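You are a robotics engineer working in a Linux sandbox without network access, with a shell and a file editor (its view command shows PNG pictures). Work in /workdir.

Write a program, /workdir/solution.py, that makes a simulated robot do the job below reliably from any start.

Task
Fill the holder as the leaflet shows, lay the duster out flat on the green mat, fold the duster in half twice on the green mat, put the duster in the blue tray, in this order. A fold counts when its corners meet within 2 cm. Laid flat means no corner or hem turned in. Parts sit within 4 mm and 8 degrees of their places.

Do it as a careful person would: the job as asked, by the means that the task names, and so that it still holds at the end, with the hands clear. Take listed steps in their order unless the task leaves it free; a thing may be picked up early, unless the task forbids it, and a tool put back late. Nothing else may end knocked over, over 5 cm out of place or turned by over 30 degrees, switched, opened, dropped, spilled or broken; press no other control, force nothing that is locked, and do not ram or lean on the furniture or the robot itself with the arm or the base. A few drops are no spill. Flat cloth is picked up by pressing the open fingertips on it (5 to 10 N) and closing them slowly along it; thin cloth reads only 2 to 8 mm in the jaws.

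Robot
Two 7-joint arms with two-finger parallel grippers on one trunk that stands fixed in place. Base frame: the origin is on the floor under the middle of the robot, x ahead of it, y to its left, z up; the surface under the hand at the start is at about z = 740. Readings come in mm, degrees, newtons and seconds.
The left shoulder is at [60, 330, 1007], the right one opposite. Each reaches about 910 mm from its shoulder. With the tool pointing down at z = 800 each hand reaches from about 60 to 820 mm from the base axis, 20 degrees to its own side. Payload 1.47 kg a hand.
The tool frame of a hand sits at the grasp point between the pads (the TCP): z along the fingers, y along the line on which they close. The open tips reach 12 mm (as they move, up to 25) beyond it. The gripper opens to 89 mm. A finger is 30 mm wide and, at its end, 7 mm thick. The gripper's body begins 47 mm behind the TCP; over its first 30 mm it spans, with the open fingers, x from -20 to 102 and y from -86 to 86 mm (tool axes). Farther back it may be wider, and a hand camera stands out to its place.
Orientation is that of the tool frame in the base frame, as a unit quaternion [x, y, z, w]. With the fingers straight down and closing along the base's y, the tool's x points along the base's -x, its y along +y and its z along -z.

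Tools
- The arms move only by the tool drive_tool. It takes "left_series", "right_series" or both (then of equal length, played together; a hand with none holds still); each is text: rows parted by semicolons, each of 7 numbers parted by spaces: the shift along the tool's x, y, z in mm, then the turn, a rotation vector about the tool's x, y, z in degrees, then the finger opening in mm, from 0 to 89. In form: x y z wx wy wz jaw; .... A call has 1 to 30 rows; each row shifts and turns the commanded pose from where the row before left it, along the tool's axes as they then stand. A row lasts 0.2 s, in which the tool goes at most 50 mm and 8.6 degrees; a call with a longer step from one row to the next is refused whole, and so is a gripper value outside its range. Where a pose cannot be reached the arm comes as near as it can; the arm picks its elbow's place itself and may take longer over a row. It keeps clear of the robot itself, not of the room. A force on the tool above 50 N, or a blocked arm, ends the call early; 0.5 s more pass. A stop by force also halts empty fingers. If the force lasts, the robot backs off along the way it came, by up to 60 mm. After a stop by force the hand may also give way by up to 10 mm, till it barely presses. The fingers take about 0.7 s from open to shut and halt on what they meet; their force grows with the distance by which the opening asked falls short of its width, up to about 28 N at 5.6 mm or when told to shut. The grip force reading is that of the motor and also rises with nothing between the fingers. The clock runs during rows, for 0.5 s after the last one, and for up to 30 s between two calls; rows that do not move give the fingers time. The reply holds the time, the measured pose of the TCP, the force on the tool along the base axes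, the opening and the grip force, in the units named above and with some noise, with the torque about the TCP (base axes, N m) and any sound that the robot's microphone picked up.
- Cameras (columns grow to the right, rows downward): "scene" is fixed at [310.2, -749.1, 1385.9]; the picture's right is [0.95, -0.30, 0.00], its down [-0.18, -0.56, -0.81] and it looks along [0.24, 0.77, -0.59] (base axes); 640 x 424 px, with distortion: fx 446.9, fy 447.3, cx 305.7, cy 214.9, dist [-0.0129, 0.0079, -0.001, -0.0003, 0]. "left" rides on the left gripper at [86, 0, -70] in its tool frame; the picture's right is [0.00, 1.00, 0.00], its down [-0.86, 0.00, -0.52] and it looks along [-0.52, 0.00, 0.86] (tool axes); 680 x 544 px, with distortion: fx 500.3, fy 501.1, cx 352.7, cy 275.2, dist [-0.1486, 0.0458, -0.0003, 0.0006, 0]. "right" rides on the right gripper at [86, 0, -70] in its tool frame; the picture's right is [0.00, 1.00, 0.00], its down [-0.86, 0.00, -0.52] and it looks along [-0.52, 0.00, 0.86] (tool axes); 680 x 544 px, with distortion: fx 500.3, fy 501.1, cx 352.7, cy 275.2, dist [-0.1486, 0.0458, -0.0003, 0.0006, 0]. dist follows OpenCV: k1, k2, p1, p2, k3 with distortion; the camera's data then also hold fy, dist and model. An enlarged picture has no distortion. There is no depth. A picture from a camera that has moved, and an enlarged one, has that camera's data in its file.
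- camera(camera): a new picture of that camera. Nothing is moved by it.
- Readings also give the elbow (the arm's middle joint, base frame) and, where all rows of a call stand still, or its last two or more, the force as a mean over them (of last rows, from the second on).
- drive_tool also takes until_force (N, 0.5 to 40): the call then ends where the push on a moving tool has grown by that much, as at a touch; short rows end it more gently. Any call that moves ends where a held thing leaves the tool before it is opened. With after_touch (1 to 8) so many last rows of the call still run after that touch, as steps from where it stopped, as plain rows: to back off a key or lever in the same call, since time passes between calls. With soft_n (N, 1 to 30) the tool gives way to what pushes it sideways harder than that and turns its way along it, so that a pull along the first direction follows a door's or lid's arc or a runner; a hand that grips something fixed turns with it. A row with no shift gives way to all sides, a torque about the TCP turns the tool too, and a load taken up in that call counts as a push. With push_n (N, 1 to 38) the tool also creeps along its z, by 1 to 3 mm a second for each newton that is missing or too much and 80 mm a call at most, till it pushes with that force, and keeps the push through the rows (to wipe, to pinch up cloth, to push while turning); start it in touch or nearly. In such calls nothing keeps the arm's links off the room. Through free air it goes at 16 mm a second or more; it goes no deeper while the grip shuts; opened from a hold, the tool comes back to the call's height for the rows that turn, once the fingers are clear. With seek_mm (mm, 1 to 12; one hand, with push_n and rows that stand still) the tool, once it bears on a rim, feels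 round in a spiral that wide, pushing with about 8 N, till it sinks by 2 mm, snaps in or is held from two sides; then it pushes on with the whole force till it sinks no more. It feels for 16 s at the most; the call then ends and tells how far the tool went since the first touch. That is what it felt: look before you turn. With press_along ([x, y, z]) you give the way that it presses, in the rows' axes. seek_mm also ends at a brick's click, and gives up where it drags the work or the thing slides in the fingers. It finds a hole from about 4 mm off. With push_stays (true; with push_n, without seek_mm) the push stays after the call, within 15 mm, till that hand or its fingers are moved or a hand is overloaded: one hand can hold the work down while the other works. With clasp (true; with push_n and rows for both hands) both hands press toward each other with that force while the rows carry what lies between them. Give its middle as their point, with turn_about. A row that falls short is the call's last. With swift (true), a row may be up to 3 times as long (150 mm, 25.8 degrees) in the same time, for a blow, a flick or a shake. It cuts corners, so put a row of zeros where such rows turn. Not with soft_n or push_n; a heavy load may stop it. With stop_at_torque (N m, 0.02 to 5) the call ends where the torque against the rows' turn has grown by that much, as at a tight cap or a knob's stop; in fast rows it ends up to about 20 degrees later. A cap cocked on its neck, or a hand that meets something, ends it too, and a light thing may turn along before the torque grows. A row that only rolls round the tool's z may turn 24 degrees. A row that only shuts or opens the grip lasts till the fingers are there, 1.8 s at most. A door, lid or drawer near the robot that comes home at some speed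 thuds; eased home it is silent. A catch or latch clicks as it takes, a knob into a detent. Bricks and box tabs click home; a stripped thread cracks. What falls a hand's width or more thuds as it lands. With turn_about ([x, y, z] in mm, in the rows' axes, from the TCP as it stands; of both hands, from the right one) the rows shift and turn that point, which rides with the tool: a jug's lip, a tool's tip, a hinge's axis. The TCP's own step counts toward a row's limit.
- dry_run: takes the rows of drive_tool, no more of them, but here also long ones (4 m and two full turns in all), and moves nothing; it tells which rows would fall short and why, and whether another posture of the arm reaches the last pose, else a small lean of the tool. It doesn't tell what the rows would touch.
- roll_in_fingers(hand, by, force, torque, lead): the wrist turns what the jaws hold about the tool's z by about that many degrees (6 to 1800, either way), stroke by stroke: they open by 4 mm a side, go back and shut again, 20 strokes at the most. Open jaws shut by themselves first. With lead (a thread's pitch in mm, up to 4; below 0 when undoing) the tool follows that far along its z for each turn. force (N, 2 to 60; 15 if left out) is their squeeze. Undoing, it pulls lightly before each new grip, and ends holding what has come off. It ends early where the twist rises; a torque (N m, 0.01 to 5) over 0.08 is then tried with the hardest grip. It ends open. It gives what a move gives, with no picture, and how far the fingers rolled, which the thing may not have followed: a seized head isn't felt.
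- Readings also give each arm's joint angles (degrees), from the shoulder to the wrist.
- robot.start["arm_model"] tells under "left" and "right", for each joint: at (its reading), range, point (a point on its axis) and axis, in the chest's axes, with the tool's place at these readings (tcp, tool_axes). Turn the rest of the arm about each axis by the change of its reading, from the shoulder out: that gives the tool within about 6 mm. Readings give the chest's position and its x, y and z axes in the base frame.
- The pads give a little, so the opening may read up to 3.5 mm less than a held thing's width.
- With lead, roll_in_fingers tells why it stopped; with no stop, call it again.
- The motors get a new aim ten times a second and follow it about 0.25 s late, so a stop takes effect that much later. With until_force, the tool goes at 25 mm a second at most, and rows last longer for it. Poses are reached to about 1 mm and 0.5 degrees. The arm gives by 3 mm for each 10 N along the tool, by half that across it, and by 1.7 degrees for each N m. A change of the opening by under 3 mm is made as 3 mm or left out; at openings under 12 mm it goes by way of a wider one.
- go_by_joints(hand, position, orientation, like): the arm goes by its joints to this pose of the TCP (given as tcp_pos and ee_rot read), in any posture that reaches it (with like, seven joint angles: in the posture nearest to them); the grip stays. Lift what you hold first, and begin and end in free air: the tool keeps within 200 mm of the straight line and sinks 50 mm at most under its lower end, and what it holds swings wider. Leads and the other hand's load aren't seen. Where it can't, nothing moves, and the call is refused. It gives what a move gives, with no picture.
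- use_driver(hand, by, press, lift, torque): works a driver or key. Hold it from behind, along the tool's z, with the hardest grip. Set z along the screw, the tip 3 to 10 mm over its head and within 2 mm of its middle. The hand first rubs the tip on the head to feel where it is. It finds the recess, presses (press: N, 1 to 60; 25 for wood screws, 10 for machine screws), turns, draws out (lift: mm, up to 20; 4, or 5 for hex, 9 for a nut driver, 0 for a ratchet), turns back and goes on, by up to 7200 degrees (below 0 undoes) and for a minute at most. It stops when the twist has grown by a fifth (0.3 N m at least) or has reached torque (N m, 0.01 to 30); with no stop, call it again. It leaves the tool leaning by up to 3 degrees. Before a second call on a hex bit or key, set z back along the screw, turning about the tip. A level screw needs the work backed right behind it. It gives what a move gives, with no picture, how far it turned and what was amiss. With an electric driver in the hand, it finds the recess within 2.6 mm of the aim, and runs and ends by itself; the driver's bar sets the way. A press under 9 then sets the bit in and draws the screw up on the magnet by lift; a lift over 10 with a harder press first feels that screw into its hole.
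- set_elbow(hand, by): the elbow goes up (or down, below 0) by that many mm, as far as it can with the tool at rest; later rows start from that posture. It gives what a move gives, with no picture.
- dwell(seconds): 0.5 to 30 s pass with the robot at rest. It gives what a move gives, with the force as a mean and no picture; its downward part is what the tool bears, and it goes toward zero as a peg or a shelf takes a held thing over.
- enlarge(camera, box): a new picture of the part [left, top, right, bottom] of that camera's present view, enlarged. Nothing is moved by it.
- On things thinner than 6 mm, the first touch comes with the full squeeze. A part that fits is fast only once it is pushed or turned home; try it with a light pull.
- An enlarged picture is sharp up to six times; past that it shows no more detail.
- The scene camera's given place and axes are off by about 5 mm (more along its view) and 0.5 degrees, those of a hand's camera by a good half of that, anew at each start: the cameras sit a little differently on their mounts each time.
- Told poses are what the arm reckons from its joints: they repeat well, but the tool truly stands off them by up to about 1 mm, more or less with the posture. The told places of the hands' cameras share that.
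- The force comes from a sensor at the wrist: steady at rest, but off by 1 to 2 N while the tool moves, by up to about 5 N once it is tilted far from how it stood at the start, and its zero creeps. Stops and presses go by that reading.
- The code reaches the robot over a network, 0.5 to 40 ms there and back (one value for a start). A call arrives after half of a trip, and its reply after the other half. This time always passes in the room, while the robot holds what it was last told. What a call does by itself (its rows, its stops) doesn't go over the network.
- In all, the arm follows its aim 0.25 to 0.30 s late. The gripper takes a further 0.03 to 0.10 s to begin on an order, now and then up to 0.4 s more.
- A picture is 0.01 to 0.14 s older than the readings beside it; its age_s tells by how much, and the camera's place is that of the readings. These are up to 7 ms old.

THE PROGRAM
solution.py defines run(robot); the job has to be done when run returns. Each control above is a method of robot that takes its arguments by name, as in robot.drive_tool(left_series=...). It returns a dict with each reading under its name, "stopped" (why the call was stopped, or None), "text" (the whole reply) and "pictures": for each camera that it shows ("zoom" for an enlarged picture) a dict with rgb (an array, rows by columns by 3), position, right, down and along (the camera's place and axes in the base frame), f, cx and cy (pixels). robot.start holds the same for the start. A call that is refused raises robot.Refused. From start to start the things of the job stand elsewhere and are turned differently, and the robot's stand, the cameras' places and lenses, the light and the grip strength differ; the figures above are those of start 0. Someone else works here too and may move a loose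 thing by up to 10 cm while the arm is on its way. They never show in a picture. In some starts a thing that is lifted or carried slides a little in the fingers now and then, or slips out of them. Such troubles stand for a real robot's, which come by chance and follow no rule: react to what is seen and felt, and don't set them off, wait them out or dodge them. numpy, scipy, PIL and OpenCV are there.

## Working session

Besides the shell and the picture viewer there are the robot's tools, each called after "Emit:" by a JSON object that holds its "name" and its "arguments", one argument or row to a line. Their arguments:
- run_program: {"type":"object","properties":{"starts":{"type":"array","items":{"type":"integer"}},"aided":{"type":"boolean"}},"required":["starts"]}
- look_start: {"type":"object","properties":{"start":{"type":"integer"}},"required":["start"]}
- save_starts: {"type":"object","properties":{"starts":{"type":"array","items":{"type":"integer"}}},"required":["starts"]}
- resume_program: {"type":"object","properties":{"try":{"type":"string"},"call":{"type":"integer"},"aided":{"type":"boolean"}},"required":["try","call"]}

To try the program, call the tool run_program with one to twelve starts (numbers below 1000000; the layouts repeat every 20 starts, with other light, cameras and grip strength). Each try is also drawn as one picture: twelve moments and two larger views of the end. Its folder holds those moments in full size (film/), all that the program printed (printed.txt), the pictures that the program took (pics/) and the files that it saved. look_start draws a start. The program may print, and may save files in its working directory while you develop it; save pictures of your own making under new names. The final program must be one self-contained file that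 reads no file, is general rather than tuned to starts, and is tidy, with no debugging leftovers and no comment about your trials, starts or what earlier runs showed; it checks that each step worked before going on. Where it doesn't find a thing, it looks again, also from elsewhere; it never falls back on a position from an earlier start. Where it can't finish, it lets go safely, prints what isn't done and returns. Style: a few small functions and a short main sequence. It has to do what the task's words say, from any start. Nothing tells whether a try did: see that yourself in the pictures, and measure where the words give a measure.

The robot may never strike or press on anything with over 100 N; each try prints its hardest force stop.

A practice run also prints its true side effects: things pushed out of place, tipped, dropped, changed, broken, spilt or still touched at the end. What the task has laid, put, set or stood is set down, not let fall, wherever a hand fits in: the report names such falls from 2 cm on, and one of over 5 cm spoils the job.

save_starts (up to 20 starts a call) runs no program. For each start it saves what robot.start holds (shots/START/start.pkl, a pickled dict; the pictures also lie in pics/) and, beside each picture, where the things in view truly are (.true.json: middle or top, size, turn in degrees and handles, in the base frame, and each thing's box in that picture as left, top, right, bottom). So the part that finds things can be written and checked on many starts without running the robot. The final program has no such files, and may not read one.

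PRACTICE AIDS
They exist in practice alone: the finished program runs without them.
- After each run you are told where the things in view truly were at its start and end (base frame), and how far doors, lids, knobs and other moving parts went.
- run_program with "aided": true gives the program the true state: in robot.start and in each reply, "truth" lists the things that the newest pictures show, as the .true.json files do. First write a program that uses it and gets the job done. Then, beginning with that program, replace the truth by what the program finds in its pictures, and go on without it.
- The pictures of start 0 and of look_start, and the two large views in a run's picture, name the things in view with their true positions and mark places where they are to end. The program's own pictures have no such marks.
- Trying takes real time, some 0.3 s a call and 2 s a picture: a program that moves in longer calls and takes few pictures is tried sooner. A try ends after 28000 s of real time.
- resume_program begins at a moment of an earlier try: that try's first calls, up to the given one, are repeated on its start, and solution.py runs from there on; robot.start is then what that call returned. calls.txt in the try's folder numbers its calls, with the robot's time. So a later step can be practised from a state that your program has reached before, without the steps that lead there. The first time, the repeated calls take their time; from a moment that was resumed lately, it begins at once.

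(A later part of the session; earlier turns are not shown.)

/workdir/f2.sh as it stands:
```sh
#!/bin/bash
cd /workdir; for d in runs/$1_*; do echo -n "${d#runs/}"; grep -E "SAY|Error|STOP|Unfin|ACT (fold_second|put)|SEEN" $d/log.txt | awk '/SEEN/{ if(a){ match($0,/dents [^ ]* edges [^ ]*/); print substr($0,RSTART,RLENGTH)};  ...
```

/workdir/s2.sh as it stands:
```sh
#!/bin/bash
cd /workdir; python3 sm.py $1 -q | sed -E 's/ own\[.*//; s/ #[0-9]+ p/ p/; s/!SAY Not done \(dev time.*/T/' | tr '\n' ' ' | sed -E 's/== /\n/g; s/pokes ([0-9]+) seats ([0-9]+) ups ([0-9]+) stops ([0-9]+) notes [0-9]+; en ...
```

```bash
cd /workdir; ./f2.sh 083 | sed -E 's/STOP +[0-9]+ \((l|r)[a-z]* hand\): the held thing left the tool/LOST\1/g; s/Dev.t0.*//'
```

```text
083_start181k-0.5 
(10 70 1 6) k-1.1 s [2,3] [-5,5] 271 pre 5.60 r [3,3] [-4,6] 229 l 5.20 r 5.60 g [5,1] [-2,3] 219 d[4,4,5,3] e[143,141,145,140] u [-12,0,-2,-3] v [0,-2,-3,-4] z [2,4,5,20] gap 12/21 top 21 
  PUT d[3,5,4,12] e[141,146,140,142] in -15 [2,-3] u [-13,-3,-6,-11] v [2,0,-1,-5] z [8,10,11,25] gap 9/18 top 26    
083_start182k2.0 
(10 70 1 6) k-0.7 s [1,-2] [7,0] 275    LOSTr pre 6.50 r [1,-3] [7,-2] 236 r 4.80 l 5.50 g [1,-1] [6,0] 222 d[4,4,3,4] e[142,140,141,139] u [-14,-7,-4,-11] v [-6,-11,-9,-12] z [0,3,5,19] gap 10/20 top 20 
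  PUT d[4,5,3,7] e[143,141,138,139] in -2 [5,-22] u [-12,-7,-6,-15] v [-5,-9,-8,-11] z [2,5,7,22] gap 10/21 top 23 k0.9 
(10 70 1 6) k1.2 s [5,17] [-8,-3] 268 pre 5.20 r [5,16] [-8,-2] 220 r 5.20 l 6.50 g [6,17] [-9,-2] 214 d[4,2,11,3] e[143,148,140,140] u [-33,-10,-13,-6] v [-41,-12,-11,-9] z [2,0,12,16] gap 41/44 top 30 
083_start183k-0.2 
(10 70 1 6) k0.7 s [4,2] [1,-1] 278 pre 7.00 r [5,1] [1,-1] 232 r 4.50 l 6.40 g [9,1] [1,-1] 220 d[4,5,3,3] e[145,140,141,139] u [-18,-5,0,-4] v [1,-4,-6,-3] z [0,0,2,5] gap 19/19 top 15 
  PUT d[7,7,3,13] e[139,142,141,139] in 9 [24,-3] u [-15,-4,0,-4] v [1,-6,-7,-5] z [4,4,7,9] gap 17/18 top 39 
  PUT d[8,6,2,12] e[140,140,137,139] in 5 [21,-2] u [-16,-4,1,-1] v [1,-5,-7,-5] z [4,4,7,9] gap 18/18 top 37    
083_start184k-2.3 
(10 70 0 12) k0.8 s [3,-2] [-1,4] 276 r [5,-4] [0,3] 240 l 3.50 r 5.60 g [6,-5] [10,-3] 232 d[14,17,34,2] e[140,168,170,139] u [-42,-29,-10,-34] v [-8,-24,-48,-33] z [0,10,0,4] gap 51/59 top 22 k1.0    
083_start185k-1.4 
(10 70 0 12) k0.5 s [-3,3] [5,1] 276 r [-1,6] [6,1] 242 r 4.40 l 11.20 l 11.20 l 11.20 g [0,4] [12,-6] 242 d[5,44,46,4] e[180,172,183,136] k-0.8 
(10 70 0 6) k0.5 s [6,2] [1,-2] 278    LOSTr r [6,2] [2,-2] 237 r 4.80 l 6.80 g [9,0] [2,-2] 223 d[3,6,5,4] e[143,138,140,141] u [-21,-5,-3,-8] v [4,-1,-7,1] z [2,2,8,5] gap 21/22 top 31 
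  PUT d[4,10,7,10] e[143,143,140,138] in -1 [13,3] u [-18,-3,-2,-7] v [4,-5,-10,-4] z [5,5,11,9] gap 21/22 top 35 
083_start187   
083_start189   LOSTr k-0.9 
(10 70 1 12) k0.3 s [2,-6] [-1,-3] 275    LOSTl pre 6.90 r [1,-5] [-2,-2] 232 l 4.00 r 7.30 g [5,-8] [0,-2] 227 d[4,4,9,3] e[139,137,146,138] u [-13,1,3,-5] v [3,-6,-5,2] z [0,3,5,11] gap 18/19 top 26 
  PUT d[2,15,4,25] e[148,148,142,144] in -2 [-5,-16] u [-19,-5,-5,-15] v [-4,-17,-17,-11] z [2,6,8,10] gap 18/20 top 25    
083_start192   LOSTl    LOSTl    LOSTl    LOSTr    LOSTl    LOSTl    LOSTl    LOSTl    LOSTl    LOSTl    LOSTl    LOSTr    LOSTr    LOSTl    LOSTr    LOSTr    STOP  5 (left hand): the arm was blocked    LOSTl    LOSTr    LOSTr    STOP  9 (left hand): the arm was blocked    would not lie flat")    would not lie flat 
083_start193k0.4 
(10 70 0 6) k-0.5 s [5,-1] [0,12] 273    LOSTl r [5,-5] [1,12] 227 l 4.40 r 6.40 g [4,-1] [3,9] 215 d[5,3,11,3] e[140,147,142,138] u [-16,-11,-10,-14] v [3,-10,-16,-30] z [0,12,27,27] gap 33/43 top 29 
083_start194k-3.0 
(10 70 1 12) k0.8 s [-8,2] [10,1] 271 pre 6.10 r [-6,1] [17,1] 245 r 3.20 l 7.20 g [-2,-2] [24,-5] 239    LOSTl d[10,34,55,6] e[149,166,151,161] k2.0 
(10 70 1 6) k0.5 s [6,0] [-3,2] 275 pre 7.50 r [7,-1] [1,2] 239 r 5.20 l 10.70 l 10.70 l 10.70 g [12,-4] [2,0] 239    LOSTl d[2,26,14,7] e[158,164,149,136] k-0.1 
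(10 70 1 6) k-0.4 s [-3,-1] [6,1] 272 pre 7.20 r [-3,0] [6,1] 235 r 4.30 l 8.10 l 7.50 l 7.50 g [12,-14] [15,-4] 218 d[3,10,8,3] e[153,144,143,138] u [-18,-1,1,-14] v [0,-11,-9,-8] z [3,0,3,18] gap 21/23 top 27 
  PUT d[6,21,10,24] e[149,175,140,149] in -2 [10,-8] u [-23,-12,-3,-11] v [0,-13,-41,-40] z [6,3,2,16] gap 45/49 top 26 
083_start196   LOSTl    LOSTl k-1.0 
(10 70 0 12) k0.3 s [12,1] [5,-4] 278 r [11,0] [5,-5] 242 r 4.40 l 5.20 g [12,2] [6,-5] 222 d[3,10,7,3] e[143,140,138,139] u [-19,-7,-3,-15] v [-6,-11,-14,-5] z [0,2,3,2] gap 18/18 top 24 
  PUT d[4,9,4,4] e[142,152,136,133] in -9 [10,-11] u [-23,-10,-5,-14] v [-3,-8,-18,-17] z [2,6,7,7] gap 24/26 top 23    LOSTl    
083_start199   LOSTl    LOSTr    LOSTl    
```

```bash
cd /workdir; wc -l src/*.py; ./s2.sh 083 | cut -c1-260 | head -150
```

```text
   146 src/1_head.py
   292 src/2_vision.py
   208 src/3_arms.py
   390 src/4_holder.py
   740 src/5_cloth.py
    70 src/6_main.py
   179 src/dev.py
    38 src/e.py
    35 src/m.py
    30 src/p.py
    12 src/q.py
    55 src/q_turn.py
    55 src/r.py
    58 src/r_brush.py
    64 src/r_trail.py
    13 src/ridge_old.py
    31 src/s.py
    11 src/x.py
    31 src/y.py
  2458 total

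083_start181 H1,5,0,0 2622s 25 D 49 S 98 S 95 w2 99 p35 Pk-0.5 
  F1 51 p38 d[3,5,5,4] e[138,283,141,281] GAP[[5,5,14],[3,2,10]] P(10 70 1 6) Pk-1.1 Ps [2,3] [-5,5] 271 Ppre 5.60 Pr [3,3] [-4,6] 229 Pl 5.20 Pr 5.60 Pg [5,1] [-2,3] 219 
  F2 26 p41 d[4,4,5,3] e[143,141,145,140]  STACK u [-12,0,-2,-3] v [0,-2,-3,-4] z [2,4,5,20] gap 12/21 top 21 
  PUT 26 p45 d[3,5,4,12] e[141,146,140,142]  Pin -15 [2,-3] STACK u [-13,-3,-6,-11] v [2,0,-1,-5] z [8,10,11,25] gap 9/18 top 26 26 p50 d[3,5,3,11] e[142,145,140,141]  D 23 D 29 S 48 S 73 S 98 S 98 w1 97 w3 100 w2 95 S 98 w2 99 w0 93 S 98 w1 98 w3 95 S 96 p75 
083_start182 H16,6,0,0 2695s 21 D 33 S 53 !NOTE left : the arm would meet the other arm; short by 27.0 mm and 0.0 degrees) s S 89 w0 91 !NOTE left : the arm would meet the other arm; short by 13.0 mm and 0.0 degrees) w3 !NOTE left : the arm would meet the othe
  F1 49 p56 d[2,3,6,2] e[139,277,138,273] GAP[[-2,-1,12],[0,7,15]] P(10 70 1 6) Pk-0.7 Ps [1,-2] [7,0] 275 !LOST Ppre 6.50 Pr [1,-3] [7,-2] 236 Pr 4.80 Pl 5.50 Pg [1,-1] [6,0] 222 
  F2 26 p59 d[4,4,3,4] e[142,140,141,139]  STACK u [-14,-7,-4,-11] v [-6,-11,-9,-12] z [0,3,5,19] gap 10/20 top 20 
  PUT 25 p63 d[4,5,3,7] e[143,141,138,139]  Pin -2 [5,-22] STACK u [-12,-7,-6,-15] v [-5,-9,-8,-11] z [2,5,7,22] gap 10/21 top 23 25 p68 d[4,5,3,6] e[143,141,139,139]  D 42 S 95 p70 Pk0.9 
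  F1 48 p73 d[3,6,6,3] e[139,280,138,272] GAP[[17,-5,2],[-3,-8,5]] P(10 70 1 6) Pk1.2 Ps [5,17] [-8,-3] 268 Ppre 5.20 Pr [5,16] [-8,-2] 220 Pr 5.20 Pl 6.50 Pg [6,17] [-9,-2] 214 
  F2 26 p76 d[4,2,11,3] e[143,148,140,140]  STACK u [-33,-10,-13,-6] v [-41,-12,-11,-9] z [2,0,12,16] gap 41/44 top 30 
083_start183 H6,5,0,0 2619s 23 D 35 S 79 S 97 w0 96 S 98 p33 Pk-0.2 
  F1 50 p36 d[3,8,2,2] e[140,278,137,277] GAP[[2,-4,12],[-1,1,2]] P(10 70 1 6) Pk0.7 Ps [4,2] [1,-1] 278 Ppre 7.00 Pr [5,1] [1,-1] 232 Pr 4.50 Pl 6.40 Pg [9,1] [1,-1] 220 
  F2 26 p39 d[4,5,3,3] e[145,140,141,139]  STACK u [-18,-5,0,-4] v [1,-4,-6,-3] z [0,0,2,5] gap 19/19 top 15 
  PUT 25 p43 d[7,7,3,13] e[139,142,141,139]  Pin 9 [24,-3] STACK u [-15,-4,0,-4] v [1,-6,-7,-5] z [4,4,7,9] gap 17/18 top 39 
  PUT 24 p47 d[8,6,2,12] e[140,140,137,139]  Pin 5 [21,-2] STACK u [-16,-4,1,-1] v [1,-5,-7,-5] z [4,4,7,9] gap 18/18 top 37 24 p52 d[9,6,2,11] e[140,140,137,139]  S 61 S 53 S 90 w2 84 S 95 S 83 S 80 S 94 w2 87 S 93 w0 93 w3 93 w2 88 p71 <run_path.Unfinished: 
083_start184 H2,5,0,0 2701s 21 D 43 S 61 S 93 w0 89 w5 88 w3 91 w1 91 w2 91 S 96 w3 95 p38 Pk-2.3 
  F1 49 p41 d[2,6,2,2] e[139,278,138,274] GAP[[4,1,1],[-2,3,7]] P(10 70 0 12) Pk0.8 Ps [3,-2] [-1,4] 276 Pr [5,-4] [0,3] 240 Pl 3.50 Pr 5.60 Pg [6,-5] [10,-3] 232 
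  F2 28 p44 d[14,17,34,2] e[140,168,170,139]  STACK u [-42,-29,-10,-34] v [-8,-24,-48,-33] z [0,10,0,4] gap 51/59 top 22 28 p49 d[14,19,33,2] e[143,168,169,139]  D 29 S 45 S 47 D 33 S 46 S 95 p61 Pk1.0 
  F1 49 p64 d[3,3,20,11] e[137,286,140,278] GAP[[1,-17,8],[-11,20,10]] S 57 S 74 S 92 p74 <run_path.Unfinished: dev time 
083_start185 H3,5,0,0 2583s 24 D 36 S 47 S 97 w0 97 p32 Pk-1.4 
  F1 50 p35 d[2,5,3,2] e[138,282,139,274] GAP[[3,3,12],[1,5,2]] P(10 70 0 12) Pk0.5 Ps [-3,3] [5,1] 276 Pr [-1,6] [6,1] 242 Pr 4.40 Pl 11.20 Pl 11.20 Pl 11.20 Pg [0,4] [12,-6] 242 
  F2 30 p38 d[5,44,46,4] e[180,172,183,136]  D 22 D 26 D 41 S 63 S 86 w4 93 w0 91 w3 93 S 96 w1 97 p59 Pk-0.8 
  F1 50 p62 d[11,5,4,2] e[139,278,138,276] GAP[[2,-6,11],[-2,1,1]] P(10 70 0 6) Pk0.5 Ps [6,2] [1,-2] 278 !LOST Pr [6,2] [2,-2] 237 Pr 4.80 Pl 6.80 Pg [9,0] [2,-2] 223 
  F2 25 p65 d[3,6,5,4] e[143,138,140,141]  STACK u [-21,-5,-3,-8] v [4,-1,-7,1] z [2,2,8,5] gap 21/22 top 31 
  PUT 25 p69 d[4,10,7,10] e[143,143,140,138]  Pin -1 [13,3] STACK u [-18,-3,-2,-7] v [4,-5,-10,-4] z [5,5,11,9] gap 21/22 top 35 
083_start187 H1,5,0,0 2606s 22 D 31 S 62 S 35 S 77 S 85 w5 94 w2 97 S 80 S 96 w2 96 no w0 96 S 77 S 80 S 81 S 86 w0 96 w2 94 S 76 S 86 w0 93 w2 91 S 82 S 78 S 81 S 82 p65 <run_path.Unfinished: dev time 
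083_start189 H1,5,0,0 2604s 22 D 36 !LOST S 48 !miss S 47 S* 35 S 72 S 63 S 93 w1 93 w3 94 p40 Pk-0.9 
  F1 48 p43 d[2,4,4,1] e[138,275,136,271] GAP[[-3,1,5],[-6,2,7]] P(10 70 1 12) Pk0.3 Ps [2,-6] [-1,-3] 275 !LOST Ppre 6.90 Pr [1,-5] [-2,-2] 232 Pl 4.00 Pr 7.30 Pg [5,-8] [0,-2] 227 
  F2 25 p46 d[4,4,9,3] e[139,137,146,138]  STACK u [-13,1,3,-5] v [3,-6,-5,2] z [0,3,5,11] gap 18/19 top 26 
  PUT 26 p50 d[2,15,4,25] e[148,148,142,144]  Pin -2 [-5,-16] STACK u [-19,-5,-5,-15] v [-4,-17,-17,-11] z [2,6,8,10] gap 18/20 top 25 26 p55 d[2,15,6,24] e[149,149,142,143]  D 27 D 44 D 32 S 81 S 90 w0 91 w1 88 w3 87 w5 80 p67 <run_path.Unfinished: dev time 
083_start192 H1,5,0,0 2619s 24 D 41 S 88 w1 81 !LOST !LOST !miss S 83 !LOST !LOST S 70 !LOST S 50 !LOST S 36 !miss S 35 !LOST !miss S 36 !miss S 37 !miss S 36 !LOST S 39 !LOST S 37 !LOST S 41 !LOST !LOST S 28 !LOST !LOST S 26 !LOST S 23 !LOST !STOP  (left hand
083_start193 H2,5,0,0 2617s 22 D 40 S 54 S 84 no w1 84 w0 88 S 93 S 96 S 88 S 76 S 98 S 85 w2 88 !NOTE left : the arm would meet the other arm; short by 9.0 mm and 0.0 degrees) w5 88 w0 81 S 85 S 97 S 95 S 96 S 96 p56 Pk0.4 
  F1 49 p59 d[2,7,8,2] e[135,281,135,279] GAP[[12,0,2],[-1,5,17]] P(10 70 0 6) Pk-0.5 Ps [5,-1] [0,12] 273 !LOST Pr [5,-5] [1,12] 227 Pl 4.40 Pr 6.40 Pg [4,-1] [3,9] 215 
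  F2 26 p62 d[5,3,11,3] e[140,147,142,138]  STACK u [-16,-11,-10,-14] v [3,-10,-16,-30] z [0,12,27,27] gap 33/43 top 29 
083_start194 H3,5,0,0 2936s 23 D 36 S 79 S 95 p31 Pk-3.0 
  F1 50 p34 d[4,6,4,3] e[140,282,139,277] GAP[[2,8,3],[1,10,4]] P(10 70 1 12) Pk0.8 Ps [-8,2] [10,1] 271 Ppre 6.10 Pr [-6,1] [17,1] 245 Pr 3.20 Pl 7.20 Pg [-2,-2] [24,-5] 239 !LOST 
  F2 24 p37 d[10,34,55,6] e[149,166,151,161]  D 49 S 69 S 89 w0 87 w1 89 w3 96 p50 Pk2.0 
  F1 50 p53 d[2,6,5,3] e[139,284,138,275] GAP[[0,6,1],[2,-3,15]] P(10 70 1 6) Pk0.5 Ps [6,0] [-3,2] 275 Ppre 7.50 Pr [7,-1] [1,2] 239 Pr 5.20 Pl 10.70 Pl 10.70 Pl 10.70 Pg [12,-4] [2,0] 239 !LOST 
  F2 27 p56 d[2,26,14,7] e[158,164,149,136]  D 45 S 53 S* 97 w2 98 p67 Pk-0.1 
  F1 50 p70 d[3,4,7,1] e[137,279,140,277] GAP[[-1,3,1],[1,6,12]] P(10 70 1 6) Pk-0.4 Ps [-3,-1] [6,1] 272 Ppre 7.20 Pr [-3,0] [6,1] 235 Pr 4.30 Pl 8.10 Pl 7.50 Pl 7.50 Pg [12,-14] [15,-4] 218 
  F2 27 p73 d[3,10,8,3] e[153,144,143,138]  STACK u [-18,-1,1,-14] v [0,-11,-9,-8] z [3,0,3,18] gap 21/23 top 27 
  PUT 27 p77 d[6,21,10,24] e[149,175,140,149]  Pin -2 [10,-8] STACK u [-23,-12,-3,-11] v [0,-13,-41,-40] z [6,3,2,16] gap 45/49 top 26 
083_start196 H3,6,0,1 2708s 22 D 31 S 41 D 32 S 39 S 81 !LOST S 93 w3 95 w1 89 w0 90 S 93 w0 94 S 94 w3 35 S 52 S 94 w3 95 p54 Pk-1.0 
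  F1 48 p57 d[2,7,5,2] e[138,272,136,272] GAP[[1,-12,9],[4,-5,0]] P(10 70 0 12) Pk0.3 Ps [12,1] [5,-4] 278 Pr [11,0] [5,-5] 242 Pr 4.40 Pl 5.20 Pg [12,2] [6,-5] 222 
  F2 25 p60 d[3,10,7,3] e[143,140,138,139]  STACK u [-19,-7,-3,-15] v [-6,-11,-14,-5] z [0,2,3,2] gap 18/18 top 24 
  PUT 25 p64 d[4,9,4,4] e[142,152,136,133]  Pin -9 [10,-11] STACK u [-23,-10,-5,-14] v [-3,-8,-18,-17] z [2,6,7,7] gap 24/26 top 23 25 p69 d[4,9,4,3] e[142,153,136,133]  !LOST !miss D 25 D 32 S 91 p75 <run_path.Unfinished: dev time 
083_start199 H3,9,7,0 2729s 23 D 43 S 84 w0 86 no w3 86 w1 90 w2 94 !LOST S 98 no w3 98 S 99 w2 99 no w3 99 S 98 w2 93 w0 94 w3 97 S 90 !NOTE right: joint 4 at its end (1 is at the shoulder); short by 26.0 mm and 0.0  w2 76 !LOST S 89 !NOTE the l w0 98 w2 97 n
```

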